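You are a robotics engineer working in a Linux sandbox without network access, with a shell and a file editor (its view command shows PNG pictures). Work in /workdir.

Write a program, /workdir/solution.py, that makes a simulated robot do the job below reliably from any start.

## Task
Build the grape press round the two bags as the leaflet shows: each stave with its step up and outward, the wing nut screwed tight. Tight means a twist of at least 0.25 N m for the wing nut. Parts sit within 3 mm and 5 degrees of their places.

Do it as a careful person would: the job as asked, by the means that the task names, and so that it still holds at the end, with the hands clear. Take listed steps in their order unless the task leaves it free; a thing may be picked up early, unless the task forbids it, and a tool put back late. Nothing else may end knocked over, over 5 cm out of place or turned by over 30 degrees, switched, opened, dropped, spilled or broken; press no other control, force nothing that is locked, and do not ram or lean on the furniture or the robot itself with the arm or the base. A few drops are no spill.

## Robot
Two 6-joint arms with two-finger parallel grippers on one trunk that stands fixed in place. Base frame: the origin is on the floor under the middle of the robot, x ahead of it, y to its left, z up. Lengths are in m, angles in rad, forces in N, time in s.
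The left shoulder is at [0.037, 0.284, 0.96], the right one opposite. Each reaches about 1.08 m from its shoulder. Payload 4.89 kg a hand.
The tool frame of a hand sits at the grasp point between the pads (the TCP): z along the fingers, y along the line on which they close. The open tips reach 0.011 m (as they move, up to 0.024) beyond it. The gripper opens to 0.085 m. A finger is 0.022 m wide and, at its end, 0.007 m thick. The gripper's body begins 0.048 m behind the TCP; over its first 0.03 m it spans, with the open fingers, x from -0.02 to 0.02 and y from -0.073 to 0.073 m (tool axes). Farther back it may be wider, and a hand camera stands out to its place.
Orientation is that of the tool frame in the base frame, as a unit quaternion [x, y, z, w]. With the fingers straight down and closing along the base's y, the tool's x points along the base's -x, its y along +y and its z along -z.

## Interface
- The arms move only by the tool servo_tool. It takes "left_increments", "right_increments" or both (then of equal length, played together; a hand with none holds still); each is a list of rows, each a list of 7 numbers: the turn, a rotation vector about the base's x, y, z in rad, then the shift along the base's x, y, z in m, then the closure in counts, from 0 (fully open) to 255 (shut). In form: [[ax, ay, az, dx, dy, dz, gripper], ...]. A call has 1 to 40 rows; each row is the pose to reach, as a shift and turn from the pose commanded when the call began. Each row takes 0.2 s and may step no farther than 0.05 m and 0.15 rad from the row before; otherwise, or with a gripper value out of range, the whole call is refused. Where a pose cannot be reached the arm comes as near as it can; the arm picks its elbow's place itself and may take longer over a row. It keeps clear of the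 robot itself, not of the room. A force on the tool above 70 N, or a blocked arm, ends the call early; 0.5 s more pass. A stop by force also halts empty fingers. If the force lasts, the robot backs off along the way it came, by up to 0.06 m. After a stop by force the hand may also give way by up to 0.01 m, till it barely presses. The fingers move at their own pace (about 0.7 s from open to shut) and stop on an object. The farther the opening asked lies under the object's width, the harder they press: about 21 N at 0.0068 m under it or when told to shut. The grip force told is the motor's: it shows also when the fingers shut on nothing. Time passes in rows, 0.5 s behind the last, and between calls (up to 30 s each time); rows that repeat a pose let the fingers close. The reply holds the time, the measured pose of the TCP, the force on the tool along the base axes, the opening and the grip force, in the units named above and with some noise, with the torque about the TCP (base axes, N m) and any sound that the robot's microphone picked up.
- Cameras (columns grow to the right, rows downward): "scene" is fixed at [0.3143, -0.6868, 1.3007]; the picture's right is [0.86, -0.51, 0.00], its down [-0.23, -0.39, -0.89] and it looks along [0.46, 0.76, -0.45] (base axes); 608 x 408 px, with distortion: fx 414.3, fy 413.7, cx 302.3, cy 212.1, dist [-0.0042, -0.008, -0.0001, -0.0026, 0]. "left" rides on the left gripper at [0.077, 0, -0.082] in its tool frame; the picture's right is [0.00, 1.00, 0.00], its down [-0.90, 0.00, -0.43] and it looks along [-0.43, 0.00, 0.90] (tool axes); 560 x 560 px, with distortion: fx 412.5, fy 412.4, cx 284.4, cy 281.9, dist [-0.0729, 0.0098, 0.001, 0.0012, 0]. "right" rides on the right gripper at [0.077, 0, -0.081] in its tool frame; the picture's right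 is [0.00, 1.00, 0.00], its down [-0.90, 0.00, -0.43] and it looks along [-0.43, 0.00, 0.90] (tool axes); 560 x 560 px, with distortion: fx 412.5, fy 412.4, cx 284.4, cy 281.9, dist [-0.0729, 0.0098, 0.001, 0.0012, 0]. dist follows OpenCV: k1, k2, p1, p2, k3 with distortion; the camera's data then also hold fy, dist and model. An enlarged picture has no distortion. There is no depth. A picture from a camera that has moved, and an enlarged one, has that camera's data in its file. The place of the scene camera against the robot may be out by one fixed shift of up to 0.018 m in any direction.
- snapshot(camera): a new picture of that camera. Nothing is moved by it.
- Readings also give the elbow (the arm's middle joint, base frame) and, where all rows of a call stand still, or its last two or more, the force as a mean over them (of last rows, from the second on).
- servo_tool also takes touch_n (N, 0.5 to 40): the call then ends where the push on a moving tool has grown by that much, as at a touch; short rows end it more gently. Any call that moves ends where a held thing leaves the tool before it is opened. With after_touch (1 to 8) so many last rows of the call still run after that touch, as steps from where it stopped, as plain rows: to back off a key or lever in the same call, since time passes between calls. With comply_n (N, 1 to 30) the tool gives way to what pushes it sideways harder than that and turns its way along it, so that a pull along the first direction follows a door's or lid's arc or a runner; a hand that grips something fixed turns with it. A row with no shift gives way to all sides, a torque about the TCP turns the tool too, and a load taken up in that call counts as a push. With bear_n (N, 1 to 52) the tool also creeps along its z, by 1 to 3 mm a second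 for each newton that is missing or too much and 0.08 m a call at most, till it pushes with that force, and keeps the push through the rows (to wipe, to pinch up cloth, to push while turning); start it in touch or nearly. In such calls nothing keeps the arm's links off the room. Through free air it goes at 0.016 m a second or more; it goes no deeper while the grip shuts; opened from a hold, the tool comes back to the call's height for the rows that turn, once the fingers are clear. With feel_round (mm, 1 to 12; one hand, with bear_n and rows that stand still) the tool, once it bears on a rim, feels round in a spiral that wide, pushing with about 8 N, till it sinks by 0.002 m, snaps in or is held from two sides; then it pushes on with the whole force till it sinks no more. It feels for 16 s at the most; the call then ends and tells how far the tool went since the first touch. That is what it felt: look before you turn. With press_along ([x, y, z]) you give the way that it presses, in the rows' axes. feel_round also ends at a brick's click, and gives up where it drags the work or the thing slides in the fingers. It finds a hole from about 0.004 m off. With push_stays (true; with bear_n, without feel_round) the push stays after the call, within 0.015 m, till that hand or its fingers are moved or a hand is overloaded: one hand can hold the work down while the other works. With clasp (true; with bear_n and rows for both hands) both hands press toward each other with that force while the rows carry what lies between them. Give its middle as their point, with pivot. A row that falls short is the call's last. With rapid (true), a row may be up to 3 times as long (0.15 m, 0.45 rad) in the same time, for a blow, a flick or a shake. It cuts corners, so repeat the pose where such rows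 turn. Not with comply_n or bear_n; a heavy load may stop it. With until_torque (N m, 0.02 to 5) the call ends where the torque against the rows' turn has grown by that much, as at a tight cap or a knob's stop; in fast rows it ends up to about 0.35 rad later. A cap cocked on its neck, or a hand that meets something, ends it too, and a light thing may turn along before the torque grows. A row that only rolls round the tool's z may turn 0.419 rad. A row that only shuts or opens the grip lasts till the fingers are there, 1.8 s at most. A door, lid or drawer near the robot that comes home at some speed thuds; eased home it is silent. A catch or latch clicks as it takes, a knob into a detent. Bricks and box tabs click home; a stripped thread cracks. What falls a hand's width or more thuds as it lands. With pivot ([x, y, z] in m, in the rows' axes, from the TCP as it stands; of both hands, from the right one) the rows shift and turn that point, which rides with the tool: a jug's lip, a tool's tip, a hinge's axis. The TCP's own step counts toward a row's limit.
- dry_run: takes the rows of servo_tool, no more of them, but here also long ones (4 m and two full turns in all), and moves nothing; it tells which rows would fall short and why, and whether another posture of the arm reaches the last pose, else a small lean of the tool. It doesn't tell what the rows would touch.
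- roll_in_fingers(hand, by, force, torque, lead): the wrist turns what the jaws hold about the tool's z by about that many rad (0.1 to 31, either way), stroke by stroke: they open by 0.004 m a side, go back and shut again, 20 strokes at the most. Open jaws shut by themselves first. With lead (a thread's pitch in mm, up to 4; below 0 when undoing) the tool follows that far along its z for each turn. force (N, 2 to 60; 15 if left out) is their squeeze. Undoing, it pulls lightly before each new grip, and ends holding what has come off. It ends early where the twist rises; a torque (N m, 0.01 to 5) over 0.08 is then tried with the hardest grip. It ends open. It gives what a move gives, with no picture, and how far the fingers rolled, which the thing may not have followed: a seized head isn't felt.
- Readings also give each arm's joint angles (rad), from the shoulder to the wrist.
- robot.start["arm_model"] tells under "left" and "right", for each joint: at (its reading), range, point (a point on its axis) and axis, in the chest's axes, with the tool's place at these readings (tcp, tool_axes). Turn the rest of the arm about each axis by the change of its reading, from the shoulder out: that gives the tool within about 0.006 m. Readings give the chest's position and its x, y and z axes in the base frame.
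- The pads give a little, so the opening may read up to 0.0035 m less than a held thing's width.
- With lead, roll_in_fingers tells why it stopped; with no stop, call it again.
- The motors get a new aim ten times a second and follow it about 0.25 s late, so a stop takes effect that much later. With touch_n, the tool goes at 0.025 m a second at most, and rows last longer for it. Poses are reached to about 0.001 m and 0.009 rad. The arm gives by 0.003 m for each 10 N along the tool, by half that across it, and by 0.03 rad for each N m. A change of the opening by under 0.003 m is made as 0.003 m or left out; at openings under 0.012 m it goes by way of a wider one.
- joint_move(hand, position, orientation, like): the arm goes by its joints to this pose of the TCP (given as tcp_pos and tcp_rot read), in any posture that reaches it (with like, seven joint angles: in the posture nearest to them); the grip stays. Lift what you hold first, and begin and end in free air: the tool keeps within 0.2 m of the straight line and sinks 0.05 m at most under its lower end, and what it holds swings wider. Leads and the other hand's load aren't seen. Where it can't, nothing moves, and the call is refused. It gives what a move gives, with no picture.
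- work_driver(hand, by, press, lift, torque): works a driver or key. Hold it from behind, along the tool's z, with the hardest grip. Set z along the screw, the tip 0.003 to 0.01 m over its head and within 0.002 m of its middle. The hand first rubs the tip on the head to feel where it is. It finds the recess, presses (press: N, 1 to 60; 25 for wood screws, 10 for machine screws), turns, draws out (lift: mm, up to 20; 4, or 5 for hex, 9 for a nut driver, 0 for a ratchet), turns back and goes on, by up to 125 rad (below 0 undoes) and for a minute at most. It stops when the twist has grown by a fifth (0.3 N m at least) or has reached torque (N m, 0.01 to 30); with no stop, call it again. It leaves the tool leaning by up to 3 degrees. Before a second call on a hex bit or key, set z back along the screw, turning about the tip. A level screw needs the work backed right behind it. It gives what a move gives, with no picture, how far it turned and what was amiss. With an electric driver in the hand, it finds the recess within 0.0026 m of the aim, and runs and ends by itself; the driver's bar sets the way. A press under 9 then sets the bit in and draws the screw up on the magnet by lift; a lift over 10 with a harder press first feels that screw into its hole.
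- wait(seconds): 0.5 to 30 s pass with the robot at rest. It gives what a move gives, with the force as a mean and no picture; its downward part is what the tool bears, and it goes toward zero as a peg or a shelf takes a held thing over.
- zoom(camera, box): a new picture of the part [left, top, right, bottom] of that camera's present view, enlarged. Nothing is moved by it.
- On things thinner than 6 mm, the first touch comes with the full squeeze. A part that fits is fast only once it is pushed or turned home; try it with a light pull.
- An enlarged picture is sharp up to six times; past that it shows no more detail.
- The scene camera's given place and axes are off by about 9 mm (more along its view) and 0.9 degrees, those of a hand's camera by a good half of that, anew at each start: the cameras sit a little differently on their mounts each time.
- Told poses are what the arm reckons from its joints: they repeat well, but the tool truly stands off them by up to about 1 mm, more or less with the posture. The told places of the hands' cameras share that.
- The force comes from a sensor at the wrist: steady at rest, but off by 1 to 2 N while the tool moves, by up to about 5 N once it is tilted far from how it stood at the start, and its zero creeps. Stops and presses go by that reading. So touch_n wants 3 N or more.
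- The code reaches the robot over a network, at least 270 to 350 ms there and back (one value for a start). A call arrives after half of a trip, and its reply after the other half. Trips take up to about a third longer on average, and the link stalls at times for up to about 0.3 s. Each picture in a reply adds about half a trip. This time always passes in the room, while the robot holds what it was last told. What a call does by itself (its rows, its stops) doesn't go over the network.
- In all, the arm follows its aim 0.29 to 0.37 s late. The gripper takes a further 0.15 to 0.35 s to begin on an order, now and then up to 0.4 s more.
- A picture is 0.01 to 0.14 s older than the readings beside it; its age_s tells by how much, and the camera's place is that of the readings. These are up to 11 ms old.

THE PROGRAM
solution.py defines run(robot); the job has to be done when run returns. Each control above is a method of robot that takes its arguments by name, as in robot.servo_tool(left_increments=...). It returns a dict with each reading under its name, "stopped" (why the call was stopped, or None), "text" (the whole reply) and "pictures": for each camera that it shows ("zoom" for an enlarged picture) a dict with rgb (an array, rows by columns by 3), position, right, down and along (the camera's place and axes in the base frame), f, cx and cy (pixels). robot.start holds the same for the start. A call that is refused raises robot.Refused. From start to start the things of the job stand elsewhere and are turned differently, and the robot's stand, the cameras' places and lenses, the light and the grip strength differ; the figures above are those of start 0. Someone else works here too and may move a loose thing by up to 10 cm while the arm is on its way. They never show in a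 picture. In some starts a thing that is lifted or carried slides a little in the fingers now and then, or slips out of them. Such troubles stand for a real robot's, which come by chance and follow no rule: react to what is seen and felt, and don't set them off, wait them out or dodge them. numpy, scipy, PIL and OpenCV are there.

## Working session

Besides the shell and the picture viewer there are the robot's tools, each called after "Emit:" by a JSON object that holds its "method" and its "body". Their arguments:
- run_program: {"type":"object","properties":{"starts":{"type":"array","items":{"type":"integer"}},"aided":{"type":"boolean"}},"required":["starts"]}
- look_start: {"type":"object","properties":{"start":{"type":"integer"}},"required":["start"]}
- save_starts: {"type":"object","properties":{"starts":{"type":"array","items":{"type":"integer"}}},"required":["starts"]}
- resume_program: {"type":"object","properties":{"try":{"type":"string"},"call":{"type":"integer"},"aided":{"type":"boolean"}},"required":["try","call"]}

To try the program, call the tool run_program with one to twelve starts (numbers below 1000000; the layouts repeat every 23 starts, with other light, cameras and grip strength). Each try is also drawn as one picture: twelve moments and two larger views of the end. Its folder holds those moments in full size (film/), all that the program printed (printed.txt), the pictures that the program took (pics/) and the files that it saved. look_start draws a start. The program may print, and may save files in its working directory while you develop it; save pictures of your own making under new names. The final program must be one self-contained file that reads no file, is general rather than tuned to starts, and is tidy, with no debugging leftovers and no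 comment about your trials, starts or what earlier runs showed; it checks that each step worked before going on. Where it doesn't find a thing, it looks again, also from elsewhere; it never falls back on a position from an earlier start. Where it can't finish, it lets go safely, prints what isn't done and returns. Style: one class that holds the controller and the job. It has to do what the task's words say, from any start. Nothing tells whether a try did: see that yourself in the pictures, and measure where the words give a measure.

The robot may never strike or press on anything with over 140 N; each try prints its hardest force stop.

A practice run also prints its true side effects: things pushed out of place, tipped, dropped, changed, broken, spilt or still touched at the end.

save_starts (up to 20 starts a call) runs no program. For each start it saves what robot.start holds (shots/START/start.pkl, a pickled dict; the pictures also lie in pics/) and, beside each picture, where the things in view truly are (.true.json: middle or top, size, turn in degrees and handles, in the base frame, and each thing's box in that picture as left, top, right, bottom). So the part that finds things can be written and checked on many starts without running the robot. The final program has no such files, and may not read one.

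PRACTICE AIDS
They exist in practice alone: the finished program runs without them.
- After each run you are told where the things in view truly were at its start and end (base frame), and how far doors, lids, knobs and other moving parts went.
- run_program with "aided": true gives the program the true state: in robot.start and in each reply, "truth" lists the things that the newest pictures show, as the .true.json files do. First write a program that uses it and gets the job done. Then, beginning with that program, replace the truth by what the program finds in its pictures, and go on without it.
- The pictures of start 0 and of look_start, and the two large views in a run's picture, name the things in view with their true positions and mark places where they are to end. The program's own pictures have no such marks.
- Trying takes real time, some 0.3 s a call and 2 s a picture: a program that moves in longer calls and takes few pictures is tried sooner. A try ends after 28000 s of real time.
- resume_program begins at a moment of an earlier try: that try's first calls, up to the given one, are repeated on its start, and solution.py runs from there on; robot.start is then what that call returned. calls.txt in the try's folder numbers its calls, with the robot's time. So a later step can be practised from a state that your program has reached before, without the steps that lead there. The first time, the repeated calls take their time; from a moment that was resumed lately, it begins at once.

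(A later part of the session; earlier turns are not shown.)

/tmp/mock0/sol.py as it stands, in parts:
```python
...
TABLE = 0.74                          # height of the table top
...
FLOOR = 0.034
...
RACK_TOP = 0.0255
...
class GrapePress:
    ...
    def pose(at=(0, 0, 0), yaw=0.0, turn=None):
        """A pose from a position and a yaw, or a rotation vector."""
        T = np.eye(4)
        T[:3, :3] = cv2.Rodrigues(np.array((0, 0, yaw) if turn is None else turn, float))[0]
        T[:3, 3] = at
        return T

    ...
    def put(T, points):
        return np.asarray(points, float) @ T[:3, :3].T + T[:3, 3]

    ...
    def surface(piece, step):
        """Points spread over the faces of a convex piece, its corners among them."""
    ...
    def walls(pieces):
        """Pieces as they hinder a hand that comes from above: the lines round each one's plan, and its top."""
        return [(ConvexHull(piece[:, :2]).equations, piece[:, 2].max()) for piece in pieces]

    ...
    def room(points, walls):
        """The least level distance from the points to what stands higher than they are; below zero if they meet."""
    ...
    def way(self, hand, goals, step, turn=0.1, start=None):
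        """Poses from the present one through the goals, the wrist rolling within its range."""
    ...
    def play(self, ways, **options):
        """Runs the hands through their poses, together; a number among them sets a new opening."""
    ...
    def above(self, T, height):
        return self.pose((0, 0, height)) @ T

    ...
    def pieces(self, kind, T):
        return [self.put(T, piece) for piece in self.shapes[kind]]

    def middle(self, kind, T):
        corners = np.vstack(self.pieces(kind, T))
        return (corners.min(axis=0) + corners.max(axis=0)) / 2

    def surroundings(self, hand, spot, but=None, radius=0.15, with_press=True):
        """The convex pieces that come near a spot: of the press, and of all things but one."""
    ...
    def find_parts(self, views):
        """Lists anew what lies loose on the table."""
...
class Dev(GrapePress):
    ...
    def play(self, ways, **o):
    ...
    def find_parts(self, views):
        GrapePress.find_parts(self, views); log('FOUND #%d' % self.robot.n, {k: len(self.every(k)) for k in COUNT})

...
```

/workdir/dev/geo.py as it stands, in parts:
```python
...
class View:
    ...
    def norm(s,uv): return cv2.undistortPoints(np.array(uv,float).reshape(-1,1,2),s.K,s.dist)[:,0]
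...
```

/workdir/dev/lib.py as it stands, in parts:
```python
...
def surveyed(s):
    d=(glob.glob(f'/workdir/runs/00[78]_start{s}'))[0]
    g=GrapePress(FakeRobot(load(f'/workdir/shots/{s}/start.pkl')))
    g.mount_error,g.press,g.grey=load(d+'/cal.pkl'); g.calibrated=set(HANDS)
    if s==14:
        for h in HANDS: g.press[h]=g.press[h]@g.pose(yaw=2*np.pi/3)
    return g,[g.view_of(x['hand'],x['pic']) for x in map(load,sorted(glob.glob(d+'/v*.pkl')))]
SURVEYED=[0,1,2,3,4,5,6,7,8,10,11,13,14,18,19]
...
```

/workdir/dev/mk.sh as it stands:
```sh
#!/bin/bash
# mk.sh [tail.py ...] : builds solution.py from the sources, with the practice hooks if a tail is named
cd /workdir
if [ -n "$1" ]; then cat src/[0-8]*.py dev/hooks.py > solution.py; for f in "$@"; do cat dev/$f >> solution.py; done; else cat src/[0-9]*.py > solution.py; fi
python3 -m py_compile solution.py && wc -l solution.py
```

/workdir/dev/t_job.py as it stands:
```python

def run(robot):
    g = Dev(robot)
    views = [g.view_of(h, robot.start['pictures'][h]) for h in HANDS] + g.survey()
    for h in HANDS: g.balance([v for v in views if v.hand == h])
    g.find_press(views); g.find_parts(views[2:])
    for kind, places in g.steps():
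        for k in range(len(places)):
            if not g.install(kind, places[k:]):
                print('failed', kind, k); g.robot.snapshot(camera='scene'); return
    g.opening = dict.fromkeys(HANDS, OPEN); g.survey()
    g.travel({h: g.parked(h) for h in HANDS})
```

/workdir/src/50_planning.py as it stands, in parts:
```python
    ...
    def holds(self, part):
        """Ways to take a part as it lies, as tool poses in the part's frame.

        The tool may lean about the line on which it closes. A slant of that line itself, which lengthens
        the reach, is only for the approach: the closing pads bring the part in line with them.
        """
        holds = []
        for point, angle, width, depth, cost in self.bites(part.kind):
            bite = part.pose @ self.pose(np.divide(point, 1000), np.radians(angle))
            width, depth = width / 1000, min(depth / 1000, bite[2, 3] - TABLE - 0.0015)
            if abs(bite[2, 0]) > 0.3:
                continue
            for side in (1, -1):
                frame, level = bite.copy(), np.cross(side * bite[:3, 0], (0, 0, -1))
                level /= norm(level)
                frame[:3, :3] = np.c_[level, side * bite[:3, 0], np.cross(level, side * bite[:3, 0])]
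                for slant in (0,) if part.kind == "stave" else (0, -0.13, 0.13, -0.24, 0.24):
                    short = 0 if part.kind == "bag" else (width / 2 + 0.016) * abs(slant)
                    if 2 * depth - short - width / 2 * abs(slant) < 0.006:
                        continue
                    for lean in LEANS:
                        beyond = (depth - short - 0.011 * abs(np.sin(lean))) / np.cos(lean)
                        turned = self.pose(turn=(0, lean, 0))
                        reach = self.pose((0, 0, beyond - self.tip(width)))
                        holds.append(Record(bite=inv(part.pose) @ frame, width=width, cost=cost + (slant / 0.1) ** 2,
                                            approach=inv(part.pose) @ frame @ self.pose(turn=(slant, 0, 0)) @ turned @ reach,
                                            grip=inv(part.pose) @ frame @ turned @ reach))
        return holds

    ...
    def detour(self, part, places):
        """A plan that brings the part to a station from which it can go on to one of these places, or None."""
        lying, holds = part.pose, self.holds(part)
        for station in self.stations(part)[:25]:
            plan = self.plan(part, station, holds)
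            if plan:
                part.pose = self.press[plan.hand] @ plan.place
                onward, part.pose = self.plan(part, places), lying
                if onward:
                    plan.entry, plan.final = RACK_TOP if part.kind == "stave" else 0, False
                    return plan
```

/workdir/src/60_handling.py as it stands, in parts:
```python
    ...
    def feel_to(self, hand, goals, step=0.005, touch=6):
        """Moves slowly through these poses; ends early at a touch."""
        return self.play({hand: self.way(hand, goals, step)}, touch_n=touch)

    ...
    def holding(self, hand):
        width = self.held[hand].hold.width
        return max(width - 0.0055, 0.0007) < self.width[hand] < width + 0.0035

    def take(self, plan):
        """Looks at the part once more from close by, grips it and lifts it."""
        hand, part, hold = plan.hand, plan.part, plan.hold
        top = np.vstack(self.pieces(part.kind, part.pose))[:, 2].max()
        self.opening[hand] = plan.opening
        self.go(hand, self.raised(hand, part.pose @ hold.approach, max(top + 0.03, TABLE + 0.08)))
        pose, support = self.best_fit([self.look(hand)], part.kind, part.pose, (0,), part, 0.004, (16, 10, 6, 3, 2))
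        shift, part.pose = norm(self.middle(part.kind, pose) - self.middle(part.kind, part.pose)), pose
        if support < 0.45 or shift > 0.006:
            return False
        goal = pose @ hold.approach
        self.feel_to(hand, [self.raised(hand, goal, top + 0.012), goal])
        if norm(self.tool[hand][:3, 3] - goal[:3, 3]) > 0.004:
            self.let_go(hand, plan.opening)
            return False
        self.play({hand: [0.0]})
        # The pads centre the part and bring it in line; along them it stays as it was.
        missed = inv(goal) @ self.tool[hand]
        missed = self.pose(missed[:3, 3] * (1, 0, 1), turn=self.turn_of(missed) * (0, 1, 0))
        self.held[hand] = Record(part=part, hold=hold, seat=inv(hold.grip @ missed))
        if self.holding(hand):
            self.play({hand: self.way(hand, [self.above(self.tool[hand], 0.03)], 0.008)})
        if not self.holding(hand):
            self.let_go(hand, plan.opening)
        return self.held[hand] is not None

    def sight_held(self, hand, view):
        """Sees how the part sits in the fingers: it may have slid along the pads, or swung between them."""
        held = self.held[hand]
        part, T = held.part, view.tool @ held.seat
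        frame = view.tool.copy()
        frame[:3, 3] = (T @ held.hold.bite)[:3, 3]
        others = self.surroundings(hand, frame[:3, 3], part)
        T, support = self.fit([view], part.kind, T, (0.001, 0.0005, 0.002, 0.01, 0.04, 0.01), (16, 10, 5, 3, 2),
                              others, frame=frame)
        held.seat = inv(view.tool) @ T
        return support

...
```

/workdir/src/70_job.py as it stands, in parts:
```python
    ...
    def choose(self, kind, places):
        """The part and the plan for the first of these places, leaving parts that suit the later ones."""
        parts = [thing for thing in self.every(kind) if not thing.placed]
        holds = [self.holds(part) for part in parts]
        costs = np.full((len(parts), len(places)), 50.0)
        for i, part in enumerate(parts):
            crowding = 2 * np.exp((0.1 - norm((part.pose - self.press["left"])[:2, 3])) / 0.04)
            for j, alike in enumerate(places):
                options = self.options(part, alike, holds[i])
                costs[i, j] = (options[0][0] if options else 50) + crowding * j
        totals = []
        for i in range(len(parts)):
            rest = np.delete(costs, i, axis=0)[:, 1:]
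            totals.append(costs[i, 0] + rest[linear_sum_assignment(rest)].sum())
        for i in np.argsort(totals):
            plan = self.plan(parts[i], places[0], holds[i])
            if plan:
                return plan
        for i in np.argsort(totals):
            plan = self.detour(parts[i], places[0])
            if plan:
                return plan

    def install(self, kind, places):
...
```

```bash
cd /workdir; python3 - <<'E'
def sub(p,a,b):
    s=open(p).read(); assert s.count(a)==1,(p,a,s.count(a)); open(p,'w').write(s.replace(a,b))
sub('src/50_planning.py','''                    plan.entry, plan.final = RACK_TOP if part.kind == "stave" else 0, False
''','''                    plan.entry, plan.final = RACK_TOP if part.kind == "stave" else 0, False
                    plan.cost += onward.cost + 2
''')
sub('src/50_planning.py','''width=width, cost=cost + (slant / 0.1) ** 2,
''','''width=width, slant=abs(slant),
                                            cost=cost + (slant / 0.1) ** 2,
''')
sub('src/60_handling.py','''(0.001, 0.0005, 0.002, 0.01, 0.04, 0.01), (16, 10, 5, 3, 2),
                              others, frame=frame)''','''spread, (16, 10, 5, 3, 2), others, frame=frame)''')
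sub('src/60_handling.py','''        others = self.surroundings(hand, frame[:3, 3], part)
''','''        others = self.surroundings(hand, frame[:3, 3], part)
        spread = (0.001, 0.0005, 0.002, 0.01 + held.hold.slant / 4, 0.04, 0.01)
''')
sub('src/70_job.py','''        for i in np.argsort(totals):
            plan = self.plan(parts[i], places[0], holds[i])
            if plan:
                return plan
        for i in np.argsort(totals):
            plan = self.detour(parts[i], places[0])
            if plan:
                return plan
''','''        plans = []
        for way_round in (self.plan, self.detour):
            for i in np.argsort(totals):
                plans += filter(None, [way_round(parts[i], places[0])])
                if plans and plans[-1].cost < 10:
                    return plans[-1]
        return min(plans, key=lambda plan: plan.cost, default=None)
''')
E
cd dev;  export OMP_NUM_THREADS=1 OPENBLAS_NUM_THREADS=1; cat /tmp/ma.txt | grep -v tight | cut -c1-100 | head -30; (timeout 560 python3 mock.py 8 14 > /tmp/ma.txt 2>&1 &) ; timeout 560 python3 mock.py 10 19 > /tmp/mb.txt 2>&1; sleep 5; cat /tmp/ma.txt /tmp/mb.txt | grep -v tight | cut -c1-150 | head -40; grep TAKE /tmp/mock{8,10,14,19}/log.txt | grep  'bag\|hoop' | cut -c1-170
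```

```text
MOCK #208 board hits bag 3.8 mm
start 0 sim 670 s calls 307 real 41 s in press 19
MOCK #196 hoop hits stave 1.5 mm
start 1 sim 672 s calls 307 real 40 s in press 19
start 3 sim 663 s calls 302 real 39 s in press 19
MOCK #203 board hits press 5.8 mm
start 4 sim 675 s calls 307 real 40 s in press 19
MOCK #220 board hits bag 3.2 mm
start 5 sim 673 s calls 307 real 40 s in press 19
MOCK #220 board hits bag 2.0 mm
start 6 sim 669 s calls 307 real 40 s in press 19
start 7 sim 675 s calls 307 real 39 s in press 19
start 8 sim 698 s calls 319 real 43 s in press 19
start 14 sim 676 s calls 307 real 41 s in press 19
start 10 sim 704 s calls 319 real 42 s in press 19
start 19 sim 664 s calls 302 real 44 s in press 19
/tmp/mock8/log.txt:TAKE #18 bag [1017. -400.] right cost 10.5 bite [30. -0. 56.] lean 14 slant -0 to d[-108.7 -330.2    0. ] r[ 0.   0.  90.2]
/tmp/mock8/log.txt:TAKE #30 bag [ 680. -280.] right cost 6.1 bite [ 29. -24.  56.] lean 7 slant 0 to d[ 0.  0. 34.] r[0. 0. 0.]
/tmp/mock8/log.txt:TAKE #42 bag [1029.  -63.] right cost 15.3 bite [29. 24. 56.] lean 27 slant -14 to d[ 0.  0. 34.] r[  0.   0. 180.]
/tmp/mock8/log.txt:TAKE #198 hoop [945. 370.] left cost 2.3 bite [ 0. 80.  9.] lean 0 slant -0 to d[  0.   0. 118.] r[0. 0. 0.]
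/tmp/mock10/log.txt:TAKE #18 bag [ 989. -134.] right cost 7.0 bite [ 29. -24.  56.] lean 10 slant 0 to d[ 0.  0. 34.] r[0. 0. 0.]
/tmp/mock10/log.txt:TAKE #30 bag [963.  38.] right cost 24.3 bite [ 29. -22.  56.] lean 36 slant -14 to d[-131.5  196.9    0. ] r[  0.    0.  -44.9]
/tmp/mock10/log.txt:TAKE #42 bag [659. 296.] left cost 5.8 bite [ 29. -24.  56.] lean 7 slant 0 to d[ 0.  0. 34.] r[  0.   0. 180.]
/tmp/mock10/log.txt:TAKE #198 hoop [951. 235.] left cost 2.3 bite [ 0. 80.  9.] lean 0 slant -0 to d[  0.   0. 118.] r[0. 0. 0.]
/tmp/mock14/log.txt:TAKE #18 bag [ 974. -211.] right cost 7.6 bite [ 29. -24.  56.] lean 14 slant 0 to d[ 0.  0. 34.] r[0. 0. 0.]
/tmp/mock14/log.txt:TAKE #30 bag [ 761. -110.] left cost 13.2 bite [ 29. -24.  56.] lean 15 slant 14 to d[ 0.  0. 34.] r[  0.   0. 180.]
/tmp/mock14/log.txt:TAKE #186 hoop [994. 425.] left cost 4.5 bite [  0. -80.   9.] lean 7 slant -7 to d[  0.   0. 118.] r[  0.   0. 180.]
/tmp/mock19/log.txt:TAKE #18 bag [921. -38.] right cost 6.4 bite [ 29. -24.  56.] lean 7 slant -0 to d[ 0.  0. 34.] r[0. 0. 0.]
/tmp/mock19/log.txt:TAKE #30 bag [1045. -273.] right cost 13.2 bite [29. 24. 56.] lean 15 slant -14 to d[ 0.  0. 34.] r[  0.   0. 180.]
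/tmp/mock19/log.txt:TAKE #186 hoop [1013.  414.] left cost 2.2 bite [ 0. 80.  9.] lean 4 slant -0 to d[  0.   0. 118.] r[0. 0. 0.]
```

```bash
cd /workdir; grep -n -B3 -A3 '#203 ' /tmp/mock4/log.txt | cut -c1-200; grep TAKE /tmp/mock4/log.txt | grep board | cut -c1-200;  grep -n -B8 -A2 '#208 ' /tmp/mock0/log.txt | cut -c1-200; cd dev; python3 - <<'E'
from lib import *
for s in SURVEYED:
    g,vs=surveyed(s); g.find_parts(vs[2:]); P=g.press['left']; out=[]
    for t in g.things:
        if t.kind=='rack': continue
        c=np.vstack([g.surface(p,0.004) for p in g.pieces(t.kind,t.pose)]); r=norm(c[:,:2]-P[:2,3],axis=1).min()
        if r<0.115: out.append((t.kind,round(r*1000)))
    print(s,out)
E
```

```text
247-  #199 425.7s l {'rapid': True} z360.0 miss [0. 0. 0.] [ 0. -0.  0.] F [0 0 0] T [0 0 0] w16.7 
248-  #201 429.8s r {'touch_n': 6} z39.9 miss [0. 0. 0.] [ 0. -0. -0.] F [0 0 0] T [0 0 0] w32.0 
249-  #202 431.6s r  z39.9  F [0 0 0] T [0 0 0] w12.0 
250:  #203 433.3s r  z69.9 miss [0. 0. 0.] [-0.  0.  0.] F [0 0 0] T [0 0 0] w12.0 
251-  took True moved d[-0. -0.  0.] r[ 0.  -0.   0.2] support 0.99
252-  #204 435.8s r {'rapid': True} z234.9 miss [0. 0. 0.] [0. 0. 0.] F [0 0 0] T [0 0 0] w12.0 
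253-  held v205 d[0.  0.  0.1] r[0.1 0.2 0. ] origin [ 0.1 -0.   0.1] support 0.83
TAKE #198 board [853.  -4.] right cost 5.5 bite [ 24. -18.  21.] lean 14 slant 0 to d[  0.   0. 102.] r[0. 0. 0.]
TAKE #210 board [ 671. -245.] right cost 3.4 bite [20.  0. 21.] lean 4 slant 0 to d[  0.   0. 102.] r[  0.   0. 180.]
246-  #202 425.6s l  z32.5  F [0 0 0] T [0 0 0] w60.0 
247-  #203 427.3s l  z62.5 miss [0. 0. 0.] [-0. -0. -0.] F [0 0 0] T [0 0 0] w60.0 
248-  took True moved d[ 0.  0. -0.] r[ 0.   0.  -0.2] support 1.00
249-  #204 430.4s l {'rapid': True} z227.5 miss [0. 0. 0.] [-0.  0. -0.] F [0 0 0] T [0 0 0] w60.0 
250-  held v205 d[ 0. -0. -0.] r[-0.   0.1 -0.1] origin [ 0.  -0.1 -0. ] support 0.98
251-  #206 433.9s l {'touch_n': 6} z179.5 miss [-0.  0.  0.] [0. 0. 0.] F [0 0 0] T [0 0 0] w60.0 
252-  held v207 d[ 0.1 -0.  -0. ] r[-0. -0. -0.] origin [ 0.1 -0.  -0. ] support 0.97
253-  press v207 d[-0. -0. -0.] r[-0.  0. -0.]
254:  #208 437.8s l {'touch_n': 8} z134.6 miss [0.  0.  2.1] [0. 0. 0.] F [0 0 0] T [0 0 0] w60.0 stopped in row 13: the force on the tool changed by as much as was asked
255-  #209 440.6s l  z179.6 miss [0. 0. 0.] [ 0.  0. -0.] F [0 0 0] T [0 0 0] w65.0 
256-  press v210 d[-0. -0. -0.] r[ 0.  0. -0.]
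0 []
1 [('bag', 110)]
2 []
3 [('board', 98), ('nut', 115)]
4 [('board', 86)]
5 [('board', 104)]
6 []
7 []
8 []
10 [('block', 106)]
11 []
13 []
14 [('board', 115), ('nut', 98)]
18 [('block', 99)]
19 [('board', 110), ('bag', 111)]
```

```bash
cd /workdir; python3 - <<'E'
def sub(p,a,b):
    s=open(p).read(); assert s.count(a)==1,(p,a,s.count(a)); open(p,'w').write(s.replace(a,b))
sub('src/60_handling.py','''        if self.holding(hand):
            self.play({hand: self.way(hand, [self.above(self.tool[hand], 0.03)], 0.008)})
''','''        aside = self.pose(self.way_out(hand, part)) @ self.tool[hand]
        if self.holding(hand) and not np.allclose(aside, self.tool[hand]):
            self.feel_to(hand, [self.above(self.tool[hand], 0.005), self.above(aside, 0.005)], touch=12)
        if self.holding(hand):
            self.play({hand: self.way(hand, [self.above(self.tool[hand], 0.03)], 0.008)})
''')
sub('src/60_handling.py','''    def take(self, plan):
''','''    def way_out(self, hand, part):
        """The level shift that a part needs, before it is lifted, to come out from under the press's bowl or spout."""
        points = np.vstack([self.surface(piece, 0.006) for piece in self.pieces(part.kind, part.pose)])
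        points = points[points[:, 2] < TABLE + FLOOR - 0.004]
        outward = (self.middle(part.kind, part.pose) - self.press[hand][:3, 3]) * (1, 1, 0)
        bowl = self.walls(self.pieces("press", self.press[hand])[:4])
        others = self.walls(self.surroundings(hand, part.pose[:3, 3], part, with_press=False))
        if len(points) and self.room(points, bowl) < 0.003:
            for distance in np.arange(0.004, 0.05, 0.004):
                for turn in (0, 0.5, -0.5, 1, -1):
                    shift = self.put(self.pose(yaw=turn), outward) * distance / norm(outward)
                    if self.room(points + shift, bowl + others) > 0.005:
                        return shift
        return np.zeros(3)

    def take(self, plan):
''')
E
cd dev;  export OMP_NUM_THREADS=1 OPENBLAS_NUM_THREADS=1;  (timeout 560 python3 mock.py 3 > /tmp/ma.txt 2>&1 &) ; timeout 560 python3 mock.py 4 > /tmp/mb.txt 2>&1; sleep 3; cat /tmp/ma.txt /tmp/mb.txt; grep -c "touch_n': 12" /tmp/mock[34]/log.txt; cd ..; dev/mk.sh t_job.py
```

```text
tight True 0.4
start 3 sim 665 s calls 303 real 39 s in press 19
tight True 0.4
start 4 sim 677 s calls 308 real 38 s in press 19
/tmp/mock3/log.txt:1
/tmp/mock4/log.txt:1
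1146 solution.py
```

Emit:
{"method": "run_program", "body": {"starts": [0,1,2,3,4,5,6,7,8,10,14,19]}}

```text
start 0: the program ran to its end; ended at 109 s after 57 calls; force stops 0; side effects: sk pulp0 is still touched; picture: runs/012_start0/film.png
truly, at the start (base frame, m): grape bag middle [0.88, -0.099, 0.774], turned 60.0 degrees; grape bag middle [0.928, 0.025, 0.774], turned -91.0 degrees; basket stave middle [0.777, 0.506, 0.8], turned 177.0 degrees; basket stave middle [0.775, 0.47, 0.8], turned 177.0 degrees; basket stave middle [0.774, 0.434, 0.8], turned 177.0 degrees; basket stave middle [0.772, 0.398, 0.8], turned 177.0 degrees; basket stave middle [0.77, 0.362, 0.8], turned 177.0 degrees; basket stave middle [0.769, 0.326, 0.8], turned 177.0 degrees; basket stave middle [0.771, -0.022, 0.8], turned -2.0 degrees; basket stave middle [0.77, -0.058, 0.8], turned -2.0 degrees; basket stave middle [0.768, -0.094, 0.8], turned -2.0 degrees; basket stave middle [0.767, -0.13, 0.8], turned -2.0 degrees; basket stave middle [0.766, -0.166, 0.8], turned -2.0 degrees; basket stave middle [0.764, -0.202, 0.8], turned -2.0 degrees; iron hoop middle [0.907, 0.526, 0.748], turned -83.0 degrees; half round board middle [0.672, -0.031, 0.754], turned -138.0 degrees
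truly, at the end (base frame, m): grape bag middle [0.759, 0.148, 0.834], turned 90.0 degrees; grape bag middle [0.82, 0.148, 0.808], turned -92.0 degrees; basket stave middle [0.777, 0.506, 0.8], turned 177.0 degrees; basket stave middle [0.775, 0.47, 0.8], turned 177.0 degrees; basket stave middle [0.774, 0.434, 0.8], turned 177.0 degrees; basket stave middle [0.772, 0.398, 0.8], turned 177.0 degrees; basket stave middle [0.77, 0.362, 0.8], turned 177.0 degrees; basket stave middle [0.769, 0.326, 0.8], turned 177.0 degrees; basket stave middle [0.771, -0.022, 0.8], turned -2.0 degrees; basket stave middle [0.77, -0.058, 0.8], turned -2.0 degrees; basket stave middle [0.768, -0.094, 0.8], turned -2.0 degrees; basket stave middle [0.767, -0.13, 0.8], turned -2.0 degrees; basket stave middle [0.766, -0.166, 0.8], turned -2.0 degrees; basket stave middle [0.764, -0.202, 0.8], turned -2.0 degrees; iron hoop middle [0.907, 0.526, 0.748], turned -83.0 degrees; half round board middle [0.672, -0.031, 0.754], turned -138.0 degrees
failed bag 1

start 1: the program ran to its end; ended at 79 s after 45 calls; force stops 0; side effects: sk pulp0 is still touched; picture: runs/012_start1/film.png
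truly, at the start (base frame, m): grape bag middle [0.83, -0.075, 0.774], turned 2.0 degrees; grape bag middle [0.89, -0.345, 0.774], turned 63.0 degrees; basket stave middle [0.76, 0.403, 0.8], turned -179.0 degrees; basket stave middle [0.76, 0.367, 0.8], turned -179.0 degrees; basket stave middle [0.761, 0.331, 0.8], turned -179.0 degrees; basket stave middle [0.762, 0.295, 0.8], turned -179.0 degrees; basket stave middle [0.762, 0.259, 0.8], turned -179.0 degrees; basket stave middle [0.763, 0.223, 0.8], turned -179.0 degrees; basket stave middle [0.775, -0.135, 0.8], turned 0.0 degrees; basket stave middle [0.775, -0.171, 0.8], turned 0.0 degrees; basket stave middle [0.775, -0.207, 0.8], turned 0.0 degrees; basket stave middle [0.775, -0.243, 0.8], turned 0.0 degrees; basket stave middle [0.775, -0.279, 0.8], turned 0.0 degrees; basket stave middle [0.775, -0.315, 0.8], turned 0.0 degrees; iron hoop middle [1.014, 0.386, 0.748], turned -84.0 degrees; half round board middle [0.691, -0.166, 0.754], turned -122.0 degrees
truly, at the end (base frame, m): grape bag middle [0.82, 0.048, 0.83], turned -89.0 degrees; grape bag middle [0.89, -0.345, 0.774], turned 63.0 degrees; basket stave middle [0.76, 0.403, 0.8], turned -179.0 degrees; basket stave middle [0.76, 0.367, 0.8], turned -179.0 degrees; basket stave middle [0.761, 0.331, 0.8], turned -179.0 degrees; basket stave middle [0.762, 0.295, 0.8], turned -179.0 degrees; basket stave middle [0.762, 0.259, 0.8], turned -179.0 degrees; basket stave middle [0.763, 0.223, 0.8], turned -179.0 degrees; basket stave middle [0.775, -0.135, 0.8], turned 0.0 degrees; basket stave middle [0.775, -0.171, 0.8], turned 0.0 degrees; basket stave middle [0.775, -0.207, 0.8], turned 0.0 degrees; basket stave middle [0.775, -0.243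, 0.8], turned 0.0 degrees; basket stave middle [0.775, -0.279, 0.8], turned 0.0 degrees; basket stave middle [0.775, -0.315, 0.8], turned 0.0 degrees; iron hoop middle [1.014, 0.386, 0.748], turned -84.0 degrees; half round board middle [0.691, -0.166, 0.754], turned -122.0 degrees
failed bag 0

start 2: the program ran to its end; ended at 141 s after 77 calls; force stops 0; side effects: sk pulp0 is still touched; picture: runs/012_start2/film.png
truly, at the start (base frame, m): grape bag middle [0.957, 0.042, 0.774], turned 51.0 degrees; grape bag middle [0.868, -0.363, 0.774], turned -26.0 degrees; basket stave middle [0.775, 0.415, 0.8], turned 180.0 degrees; basket stave middle [0.775, 0.379, 0.8], turned 180.0 degrees; basket stave middle [0.775, 0.343, 0.8], turned 180.0 degrees; basket stave middle [0.775, 0.307, 0.8], turned 180.0 degrees; basket stave middle [0.775, 0.271, 0.8], turned 180.0 degrees; basket stave middle [0.775, 0.235, 0.8], turned 180.0 degrees; basket stave middle [0.791, -0.089, 0.8], turned 0.0 degrees; basket stave middle [0.791, -0.125, 0.8], turned 0.0 degrees; basket stave middle [0.791, -0.161, 0.8], turned 0.0 degrees; basket stave middle [0.79, -0.197, 0.8], turned 0.0 degrees; basket stave middle [0.79, -0.233, 0.8], turned 0.0 degrees; basket stave middle [0.79, -0.269, 0.8], turned 0.0 degrees; iron hoop middle [0.93, 0.44, 0.748], turned -51.0 degrees; half round board middle [0.954, -0.172, 0.754], turned 63.0 degrees
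truly, at the end (base frame, m): grape bag middle [0.755, 0.05, 0.832], turned 91.0 degrees; grape bag middle [0.819, 0.049, 0.808], turned -90.0 degrees; basket stave middle [0.775, 0.415, 0.8], turned 180.0 degrees; basket stave middle [0.775, 0.379, 0.8], turned 180.0 degrees; basket stave middle [0.775, 0.343, 0.8], turned 180.0 degrees; basket stave middle [0.775, 0.307, 0.8], turned 180.0 degrees; basket stave middle [0.775, 0.271, 0.8], turned 180.0 degrees; basket stave middle [0.775, 0.235, 0.8], turned 180.0 degrees; basket stave middle [0.791, -0.089, 0.8], turned 0.0 degrees; basket stave middle [0.791, -0.125, 0.8], turned 0.0 degrees; basket stave middle [0.791, -0.161, 0.8], turned 0.0 degrees; basket stave middle [0.79, -0.197, 0.8], turned 0.0 degrees; basket stave middle [0.79, -0.233, 0.8], turned 0.0 degrees; basket stave middle [0.79, -0.269, 0.8], turned 0.0 degrees; iron hoop middle [0.93, 0.44, 0.748], turned -51.0 degrees; half round board middle [0.954, -0.172, 0.754], turned 63.0 degrees
failed bag 1

start 3: the program ran to its end; ended at 126 s after 69 calls; force stops 0; side effects: sk pulp1 is still touched; picture: runs/012_start3/film.png
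truly, at the start (base frame, m): grape bag middle [0.832, -0.049, 0.774], turned -159.0 degrees; grape bag middle [1.015, -0.245, 0.774], turned 34.0 degrees; basket stave middle [0.802, 0.46, 0.8], turned 170.0 degrees; basket stave middle [0.796, 0.425, 0.8], turned 170.0 degrees; basket stave middle [0.79, 0.389, 0.8], turned 170.0 degrees; basket stave middle [0.783, 0.354, 0.8], turned 170.0 degrees; basket stave middle [0.777, 0.318, 0.8], turned 170.0 degrees; basket stave middle [0.771, 0.283, 0.8], turned 170.0 degrees; basket stave middle [0.711, -0.035, 0.8], turned 8.0 degrees; basket stave middle [0.717, -0.07, 0.8], turned 8.0 degrees; basket stave middle [0.722, -0.106, 0.8], turned 8.0 degrees; basket stave middle [0.727, -0.142, 0.8], turned 8.0 degrees; basket stave middle [0.732, -0.177, 0.8], turned 8.0 degrees; basket stave middle [0.737, -0.213, 0.8], turned 8.0 degrees; iron hoop middle [0.965, 0.492, 0.748], turned -175.0 degrees; half round board middle [0.669, 0.062, 0.754], turned 173.0 degrees
truly, at the end (base frame, m): grape bag middle [0.821, 0.15, 0.808], turned -88.0 degrees; grape bag middle [0.76, 0.148, 0.836], turned 89.0 degrees; basket stave middle [0.802, 0.46, 0.8], turned 170.0 degrees; basket stave middle [0.796, 0.425, 0.8], turned 170.0 degrees; basket stave middle [0.79, 0.389, 0.8], turned 170.0 degrees; basket stave middle [0.783, 0.354, 0.8], turned 170.0 degrees; basket stave middle [0.777, 0.318, 0.8], turned 170.0 degrees; basket stave middle [0.771, 0.283, 0.8], turned 170.0 degrees; basket stave middle [0.711, -0.035, 0.8], turned 8.0 degrees; basket stave middle [0.717, -0.07, 0.8], turned 8.0 degrees; basket stave middle [0.722, -0.106, 0.8], turned 8.0 degrees; basket stave middle [0.727, -0.142, 0.8], turned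 8.0 degrees; basket stave middle [0.732, -0.177, 0.8], turned 8.0 degrees; basket stave middle [0.737, -0.213, 0.8], turned 8.0 degrees; iron hoop middle [0.965, 0.492, 0.748], turned -175.0 degrees; half round board middle [0.669, 0.062, 0.754], turned 173.0 degrees
failed bag 1

start 4: the program ran to its end; ended at 116 s after 57 calls; force stops 0; side effects: sk pulp1 is still touched; picture: runs/012_start4/film.png
truly, at the start (base frame, m): grape bag middle [0.893, -0.19, 0.774], turned 150.0 degrees; grape bag middle [0.827, -0.329, 0.774], turned 52.0 degrees; basket stave middle [0.835, 0.494, 0.8], turned 154.0 degrees; basket stave middle [0.819, 0.462, 0.8], turned 154.0 degrees; basket stave middle [0.803, 0.43, 0.8], turned 154.0 degrees; basket stave middle [0.787, 0.397, 0.8], turned 154.0 degrees; basket stave middle [0.771, 0.365, 0.8], turned 154.0 degrees; basket stave middle [0.755, 0.333, 0.8], turned 154.0 degrees; basket stave middle [0.709, -0.074, 0.8], turned 10.0 degrees; basket stave middle [0.715, -0.109, 0.8], turned 10.0 degrees; basket stave middle [0.721, -0.145, 0.8], turned 10.0 degrees; basket stave middle [0.727, -0.18, 0.8], turned 10.0 degrees; basket stave middle [0.733, -0.216, 0.8], turned 10.0 degrees; basket stave middle [0.739, -0.251, 0.8], turned 10.0 degrees; iron hoop middle [1.064, 0.399, 0.748], turned 158.0 degrees; half round board middle [0.884, -0.002, 0.754], turned -88.0 degrees
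truly, at the end (base frame, m): grape bag middle [0.821, 0.099, 0.808], turned -89.0 degrees; grape bag middle [0.76, 0.098, 0.836], turned 89.0 degrees; basket stave middle [0.787, 0.397, 0.8], turned 154.0 degrees; basket stave middle [0.771, 0.365, 0.8], turned 154.0 degrees; basket stave middle [0.755, 0.333, 0.8], turned 154.0 degrees; basket stave middle [0.709, -0.074, 0.8], turned 10.0 degrees; basket stave middle [0.715, -0.109, 0.8], turned 10.0 degrees; basket stave middle [0.721, -0.145, 0.8], turned 10.0 degrees; basket stave middle [0.727, -0.18, 0.8], turned 10.0 degrees; basket stave middle [0.733, -0.216, 0.8], turned 10.0 degrees; basket stave middle [0.739, -0.251, 0.8], turned 10.0 degrees; iron hoop middle [1.064, 0.399, 0.748], turned 158.0 degrees; half round board middle [0.884, -0.002, 0.754], turned -88.0 degrees; half round board middle [0.641, -0.249, 0.754], turned 98.0 degrees; thrust block middle [0.656, 0.204, 0.755], turned 101.0 degrees; wing nut middle [0.682, 0.383, 0.756], turned 5.0 degrees
failed bag 1

start 5: the program ran to its end; ended at 79 s after 45 calls; force stops 0; side effects: sk pulp0 is still touched; picture: runs/012_start5/film.png
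truly, at the start (base frame, m): grape bag middle [0.976, -0.142, 0.774], turned -121.0 degrees; grape bag middle [0.968, 0.032, 0.774], turned -78.0 degrees; basket stave middle [0.727, 0.463, 0.8], turned 162.0 degrees; basket stave middle [0.716, 0.429, 0.8], turned 162.0 degrees; basket stave middle [0.705, 0.395, 0.8], turned 162.0 degrees; basket stave middle [0.694, 0.36, 0.8], turned 162.0 degrees; basket stave middle [0.683, 0.326, 0.8], turned 162.0 degrees; basket stave middle [0.672, 0.292, 0.8], turned 162.0 degrees; basket stave middle [0.784, 0.001, 0.8], turned -3.0 degrees; basket stave middle [0.782, -0.035, 0.8], turned -3.0 degrees; basket stave middle [0.781, -0.071, 0.8], turned -3.0 degrees; basket stave middle [0.779, -0.107, 0.8], turned -3.0 degrees; basket stave middle [0.777, -0.143, 0.8], turned -3.0 degrees; basket stave middle [0.776, -0.179, 0.8], turned -3.0 degrees; iron hoop middle [0.848, 0.427, 0.748], turned 89.0 degrees; half round board middle [0.666, 0.085, 0.754], turned 92.0 degrees
truly, at the end (base frame, m): grape bag middle [0.82, 0.148, 0.834], turned -89.0 degrees; grape bag middle [0.968, 0.032, 0.774], turned -78.0 degrees; basket stave middle [0.727, 0.463, 0.8], turned 162.0 degrees; basket stave middle [0.716, 0.429, 0.8], turned 162.0 degrees; basket stave middle [0.705, 0.395, 0.8], turned 162.0 degrees; basket stave middle [0.694, 0.36, 0.8], turned 162.0 degrees; basket stave middle [0.683, 0.326, 0.8], turned 162.0 degrees; basket stave middle [0.672, 0.292, 0.8], turned 162.0 degrees; basket stave middle [0.784, 0.001, 0.8], turned -3.0 degrees; basket stave middle [0.782, -0.035, 0.8], turned -3.0 degrees; basket stave middle [0.781, -0.071, 0.8], turned -3.0 degrees; basket stave middle [0.779, -0.107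, 0.8], turned -3.0 degrees; basket stave middle [0.777, -0.143, 0.8], turned -3.0 degrees; basket stave middle [0.776, -0.179, 0.8], turned -3.0 degrees; iron hoop middle [0.848, 0.427, 0.748], turned 89.0 degrees; half round board middle [0.666, 0.085, 0.754], turned 92.0 degrees
failed bag 0

start 6: the program ran to its end; ended at 129 s after 70 calls; force stops 0; side effects: sk pulp0 is still touched; picture: runs/012_start6/film.png
truly, at the start (base frame, m): grape bag middle [0.934, -0.123, 0.774], turned 114.0 degrees; grape bag middle [0.657, -0.099, 0.774], turned -92.0 degrees; basket stave middle [0.74, 0.302, 0.8], turned -171.0 degrees; basket stave middle [0.745, 0.266, 0.8], turned -171.0 degrees; basket stave middle [0.751, 0.231, 0.8], turned -171.0 degrees; basket stave middle [0.756, 0.195, 0.8], turned -171.0 degrees; basket stave middle [0.761, 0.16, 0.8], turned -171.0 degrees; basket stave middle [0.767, 0.124, 0.8], turned -171.0 degrees; basket stave middle [0.795, -0.265, 0.8], turned 20.0 degrees; basket stave middle [0.808, -0.299, 0.8], turned 20.0 degrees; basket stave middle [0.82, -0.333, 0.8], turned 20.0 degrees; basket stave middle [0.833, -0.367, 0.8], turned 20.0 degrees; basket stave middle [0.845, -0.4, 0.8], turned 20.0 degrees; basket stave middle [0.857, -0.434, 0.8], turned 20.0 degrees; iron hoop middle [0.94, 0.104, 0.748], turned 87.0 degrees; half round board middle [0.953, -0.276, 0.754], turned -138.0 degrees
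truly, at the end (base frame, m): grape bag middle [0.76, -0.046, 0.835], turned 92.0 degrees; grape bag middle [0.82, -0.05, 0.808], turned -89.0 degrees; basket stave middle [0.74, 0.302, 0.8], turned -171.0 degrees; basket stave middle [0.745, 0.266, 0.8], turned -171.0 degrees; basket stave middle [0.751, 0.231, 0.8], turned -171.0 degrees; basket stave middle [0.756, 0.195, 0.8], turned -171.0 degrees; basket stave middle [0.761, 0.16, 0.8], turned -171.0 degrees; basket stave middle [0.767, 0.124, 0.8], turned -171.0 degrees; basket stave middle [0.795, -0.265, 0.8], turned 20.0 degrees; basket stave middle [0.808, -0.299, 0.8], turned 20.0 degrees; basket stave middle [0.82, -0.333, 0.8], turned 20.0 degrees; basket stave middle [0.833, -0.367, 0.8], turned 20.0 degrees; basket stave middle [0.845, -0.4, 0.8], turned 20.0 degrees; basket stave middle [0.857, -0.434, 0.8], turned 20.0 degrees; iron hoop middle [0.94, 0.104, 0.748], turned 87.0 degrees; half round board middle [0.953, -0.276, 0.754], turned -138.0 degrees
failed bag 1

start 7: the program ran to its end; ended at 107 s after 57 calls; force stops 0; side effects: sk pulp1 is still touched; picture: runs/012_start7/film.png
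truly, at the start (base frame, m): grape bag middle [0.928, -0.387, 0.774], turned -52.0 degrees; grape bag middle [0.958, -0.195, 0.774], turned 45.0 degrees; basket stave middle [0.727, 0.452, 0.8], turned -163.0 degrees; basket stave middle [0.738, 0.418, 0.8], turned -163.0 degrees; basket stave middle [0.749, 0.383, 0.8], turned -163.0 degrees; basket stave middle [0.759, 0.349, 0.8], turned -163.0 degrees; basket stave middle [0.77, 0.315, 0.8], turned -163.0 degrees; basket stave middle [0.781, 0.28, 0.8], turned -163.0 degrees; basket stave middle [0.814, -0.175, 0.8], turned -11.0 degrees; basket stave middle [0.807, -0.21, 0.8], turned -11.0 degrees; basket stave middle [0.8, -0.245, 0.8], turned -11.0 degrees; basket stave middle [0.793, -0.281, 0.8], turned -11.0 degrees; basket stave middle [0.786, -0.316, 0.8], turned -11.0 degrees; basket stave middle [0.779, -0.351, 0.8], turned -11.0 degrees; iron hoop middle [1.026, 0.273, 0.748], turned 34.0 degrees; half round board middle [0.684, -0.053, 0.754], turned 115.0 degrees
truly, at the end (base frame, m): grape bag middle [0.82, 0.048, 0.808], turned -89.0 degrees; grape bag middle [0.761, 0.049, 0.837], turned 89.0 degrees; basket stave middle [0.727, 0.452, 0.8], turned -163.0 degrees; basket stave middle [0.738, 0.418, 0.8], turned -163.0 degrees; basket stave middle [0.749, 0.383, 0.8], turned -163.0 degrees; basket stave middle [0.759, 0.349, 0.8], turned -163.0 degrees; basket stave middle [0.77, 0.315, 0.8], turned -163.0 degrees; basket stave middle [0.781, 0.28, 0.8], turned -163.0 degrees; basket stave middle [0.814, -0.175, 0.8], turned -11.0 degrees; basket stave middle [0.807, -0.21, 0.8], turned -11.0 degrees; basket stave middle [0.8, -0.245, 0.8], turned -11.0 degrees; basket stave middle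 [0.793, -0.281, 0.8], turned -11.0 degrees; basket stave middle [0.786, -0.316, 0.8], turned -11.0 degrees; basket stave middle [0.779, -0.351, 0.8], turned -11.0 degrees; iron hoop middle [1.026, 0.273, 0.748], turned 34.0 degrees; half round board middle [0.684, -0.053, 0.754], turned 115.0 degrees
failed bag 1

start 8: the program ran to its end; ended at 454 s after 206 calls; force stops 0; side effects: sk stave9 is still touched; picture: runs/012_start8/film.png
truly, at the start (base frame, m): grape bag middle [1.001, -0.062, 0.774], turned 88.0 degrees; grape bag middle [0.993, -0.38, 0.774], turned 49.0 degrees; basket stave middle [0.782, 0.365, 0.8], turned 180.0 degrees; basket stave middle [0.781, 0.329, 0.8], turned 180.0 degrees; basket stave middle [0.781, 0.293, 0.8], turned 180.0 degrees; basket stave middle [0.781, 0.257, 0.8], turned 180.0 degrees; basket stave middle [0.781, 0.221, 0.8], turned 180.0 degrees; basket stave middle [0.78, 0.185, 0.8], turned 180.0 degrees; basket stave middle [0.832, -0.093, 0.8], turned 5.0 degrees; basket stave middle [0.835, -0.129, 0.8], turned 5.0 degrees; basket stave middle [0.838, -0.165, 0.8], turned 5.0 degrees; basket stave middle [0.841, -0.201, 0.8], turned 5.0 degrees; basket stave middle [0.844, -0.237, 0.8], turned 5.0 degrees; basket stave middle [0.847, -0.273, 0.8], turned 5.0 degrees; iron hoop middle [0.945, 0.371, 0.748], turned 101.0 degrees; half round board middle [0.728, -0.147, 0.754], turned -136.0 degrees
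truly, at the end (base frame, m): grape bag middle [0.76, 0.048, 0.808], turned 88.0 degrees; grape bag middle [0.82, 0.05, 0.808], turned -89.0 degrees; basket stave middle [0.737, 0.08, 0.828], turned -120.0 degrees; basket stave middle [0.759, 0.103, 0.828], turned -150.0 degrees; basket stave middle [0.79, 0.111, 0.828], turned -180.0 degrees; basket stave middle [0.82, 0.103, 0.828], turned 150.0 degrees; basket stave middle [0.843, 0.08, 0.828], turned 120.0 degrees; basket stave middle [0.851, 0.05, 0.828], turned 90.0 degrees; basket stave middle [0.79, -0.011, 0.828], turned 0.0 degrees; basket stave middle [0.82, -0.003, 0.828], turned 30.0 degrees; basket stave middle [0.843, 0.019, 0.828], turned 60.0 degrees; basket stave middle [0.73, 0.051, 0.852], turned -90.0 degrees; basket stave middle [0.844, -0.237, 0.8], turned 5.0 degrees; basket stave middle [0.847, -0.273, 0.8], turned 5.0 degrees; iron hoop middle [0.945, 0.371, 0.748], turned 101.0 degrees; half round board middle [0.728, -0.147, 0.754], turned -136.0 degrees
failed stave 9

start 10: the program ran to its end; ended at 81 s after 45 calls; force stops 0; side effects: sk pulp0 is still touched; picture: runs/012_start10/film.png
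truly, at the start (base frame, m): grape bag middle [0.985, -0.163, 0.774], turned 175.0 degrees; grape bag middle [0.99, 0.034, 0.774], turned -98.0 degrees; basket stave middle [0.826, 0.408, 0.8], turned 169.0 degrees; basket stave middle [0.819, 0.373, 0.8], turned 169.0 degrees; basket stave middle [0.812, 0.337, 0.8], turned 169.0 degrees; basket stave middle [0.805, 0.302, 0.8], turned 169.0 degrees; basket stave middle [0.797, 0.267, 0.8], turned 169.0 degrees; basket stave middle [0.79, 0.231, 0.8], turned 169.0 degrees; basket stave middle [0.833, -0.062, 0.8], turned 5.0 degrees; basket stave middle [0.836, -0.097, 0.8], turned 5.0 degrees; basket stave middle [0.839, -0.133, 0.8], turned 5.0 degrees; basket stave middle [0.842, -0.169, 0.8], turned 5.0 degrees; basket stave middle [0.846, -0.205, 0.8], turned 5.0 degrees; basket stave middle [0.849, -0.241, 0.8], turned 5.0 degrees; iron hoop middle [0.95, 0.236, 0.748], turned -80.0 degrees; half round board middle [0.746, -0.171, 0.754], turned -78.0 degrees
truly, at the end (base frame, m): grape bag middle [0.821, 0.098, 0.834], turned -89.0 degrees; grape bag middle [0.99, 0.034, 0.774], turned -98.0 degrees; basket stave middle [0.826, 0.408, 0.8], turned 169.0 degrees; basket stave middle [0.819, 0.373, 0.8], turned 169.0 degrees; basket stave middle [0.812, 0.337, 0.8], turned 169.0 degrees; basket stave middle [0.805, 0.302, 0.8], turned 169.0 degrees; basket stave middle [0.797, 0.267, 0.8], turned 169.0 degrees; basket stave middle [0.79, 0.231, 0.8], turned 169.0 degrees; basket stave middle [0.833, -0.062, 0.8], turned 5.0 degrees; basket stave middle [0.836, -0.097, 0.8], turned 5.0 degrees; basket stave middle [0.839, -0.133, 0.8], turned 5.0 degrees; basket stave middle [0.842, -0.169, 0.8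], turned 5.0 degrees; basket stave middle [0.846, -0.205, 0.8], turned 5.0 degrees; basket stave middle [0.849, -0.241, 0.8], turned 5.0 degrees; iron hoop middle [0.95, 0.236, 0.748], turned -80.0 degrees; half round board middle [0.746, -0.171, 0.754], turned -78.0 degrees
failed bag 0

start 14: the program ran to its end; ended at 84 s after 45 calls; force stops 0; side effects: sk pulp1 is still touched; picture: runs/012_start14/film.png
truly, at the start (base frame, m): grape bag middle [0.73, -0.11, 0.774], turned 90.0 degrees; grape bag middle [0.97, -0.24, 0.774], turned 172.0 degrees; basket stave middle [0.793, 0.547, 0.8], turned 171.0 degrees; basket stave middle [0.787, 0.512, 0.8], turned 171.0 degrees; basket stave middle [0.781, 0.476, 0.8], turned 171.0 degrees; basket stave middle [0.776, 0.44, 0.8], turned 171.0 degrees; basket stave middle [0.77, 0.405, 0.8], turned 171.0 degrees; basket stave middle [0.764, 0.369, 0.8], turned 171.0 degrees; basket stave middle [0.791, 0.013, 0.8], turned 2.0 degrees; basket stave middle [0.792, -0.023, 0.8], turned 2.0 degrees; basket stave middle [0.794, -0.059, 0.8], turned 2.0 degrees; basket stave middle [0.795, -0.094, 0.8], turned 2.0 degrees; basket stave middle [0.797, -0.13, 0.8], turned 2.0 degrees; basket stave middle [0.798, -0.166, 0.8], turned 2.0 degrees; iron hoop middle [0.994, 0.424, 0.748], turned -93.0 degrees; half round board middle [0.68, 0.245, 0.754], turned -85.0 degrees
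truly, at the end (base frame, m): grape bag middle [0.73, -0.11, 0.774], turned 90.0 degrees; grape bag middle [0.82, 0.149, 0.835], turned -90.0 degrees; basket stave middle [0.793, 0.547, 0.8], turned 171.0 degrees; basket stave middle [0.787, 0.512, 0.8], turned 171.0 degrees; basket stave middle [0.781, 0.476, 0.8], turned 171.0 degrees; basket stave middle [0.776, 0.44, 0.8], turned 171.0 degrees; basket stave middle [0.77, 0.405, 0.8], turned 171.0 degrees; basket stave middle [0.764, 0.369, 0.8], turned 171.0 degrees; basket stave middle [0.791, 0.013, 0.8], turned 2.0 degrees; basket stave middle [0.792, -0.023, 0.8], turned 2.0 degrees; basket stave middle [0.794, -0.059, 0.8], turned 2.0 degrees; basket stave middle [0.795, -0.094, 0.8], turned 2.0 degrees; basket stave middle [0.797, -0.13, 0.8], turned 2.0 degrees; basket stave middle [0.798, -0.166, 0.8], turned 2.0 degrees; iron hoop middle [0.994, 0.424, 0.748], turned -93.0 degrees; half round board middle [0.68, 0.245, 0.754], turned -85.0 degrees
failed bag 0

start 19: the program ran to its end; ended at 78 s after 45 calls; force stops 0; side effects: sk pulp1 is still touched; picture: runs/012_start19/film.png
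truly, at the start (base frame, m): grape bag middle [1.013, -0.276, 0.774], turned 95.0 degrees; grape bag middle [0.903, -0.06, 0.774], turned 140.0 degrees; basket stave middle [0.774, 0.377, 0.8], turned -179.0 degrees; basket stave middle [0.775, 0.341, 0.8], turned -179.0 degrees; basket stave middle [0.776, 0.305, 0.8], turned -179.0 degrees; basket stave middle [0.776, 0.269, 0.8], turned -179.0 degrees; basket stave middle [0.777, 0.233, 0.8], turned -179.0 degrees; basket stave middle [0.778, 0.197, 0.8], turned -179.0 degrees; basket stave middle [0.861, -0.17, 0.8], turned -31.0 degrees; basket stave middle [0.843, -0.201, 0.8], turned -31.0 degrees; basket stave middle [0.825, -0.232, 0.8], turned -31.0 degrees; basket stave middle [0.806, -0.263, 0.8], turned -31.0 degrees; basket stave middle [0.788, -0.294, 0.8], turned -31.0 degrees; basket stave middle [0.77, -0.325, 0.8], turned -31.0 degrees; iron hoop middle [1.015, 0.415, 0.748], turned 0.0 degrees; half round board middle [0.667, -0.059, 0.754], turned 80.0 degrees
truly, at the end (base frame, m): grape bag middle [1.013, -0.276, 0.774], turned 95.0 degrees; grape bag middle [0.821, 0.048, 0.835], turned -90.0 degrees; basket stave middle [0.774, 0.377, 0.8], turned -179.0 degrees; basket stave middle [0.775, 0.341, 0.8], turned -179.0 degrees; basket stave middle [0.776, 0.305, 0.8], turned -179.0 degrees; basket stave middle [0.776, 0.269, 0.8], turned -179.0 degrees; basket stave middle [0.777, 0.233, 0.8], turned -179.0 degrees; basket stave middle [0.778, 0.197, 0.8], turned -179.0 degrees; basket stave middle [0.861, -0.17, 0.8], turned -31.0 degrees; basket stave middle [0.843, -0.201, 0.8], turned -31.0 degrees; basket stave middle [0.825, -0.232, 0.8], turned -31.0 degrees; basket stave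 middle [0.806, -0.263, 0.8], turned -31.0 degrees; basket stave middle [0.788, -0.294, 0.8], turned -31.0 degrees; basket stave middle [0.77, -0.325, 0.8], turned -31.0 degrees; iron hoop middle [1.015, 0.415, 0.748], turned 0.0 degrees; half round board middle [0.667, -0.059, 0.754], turned 80.0 degrees
failed bag 0
```

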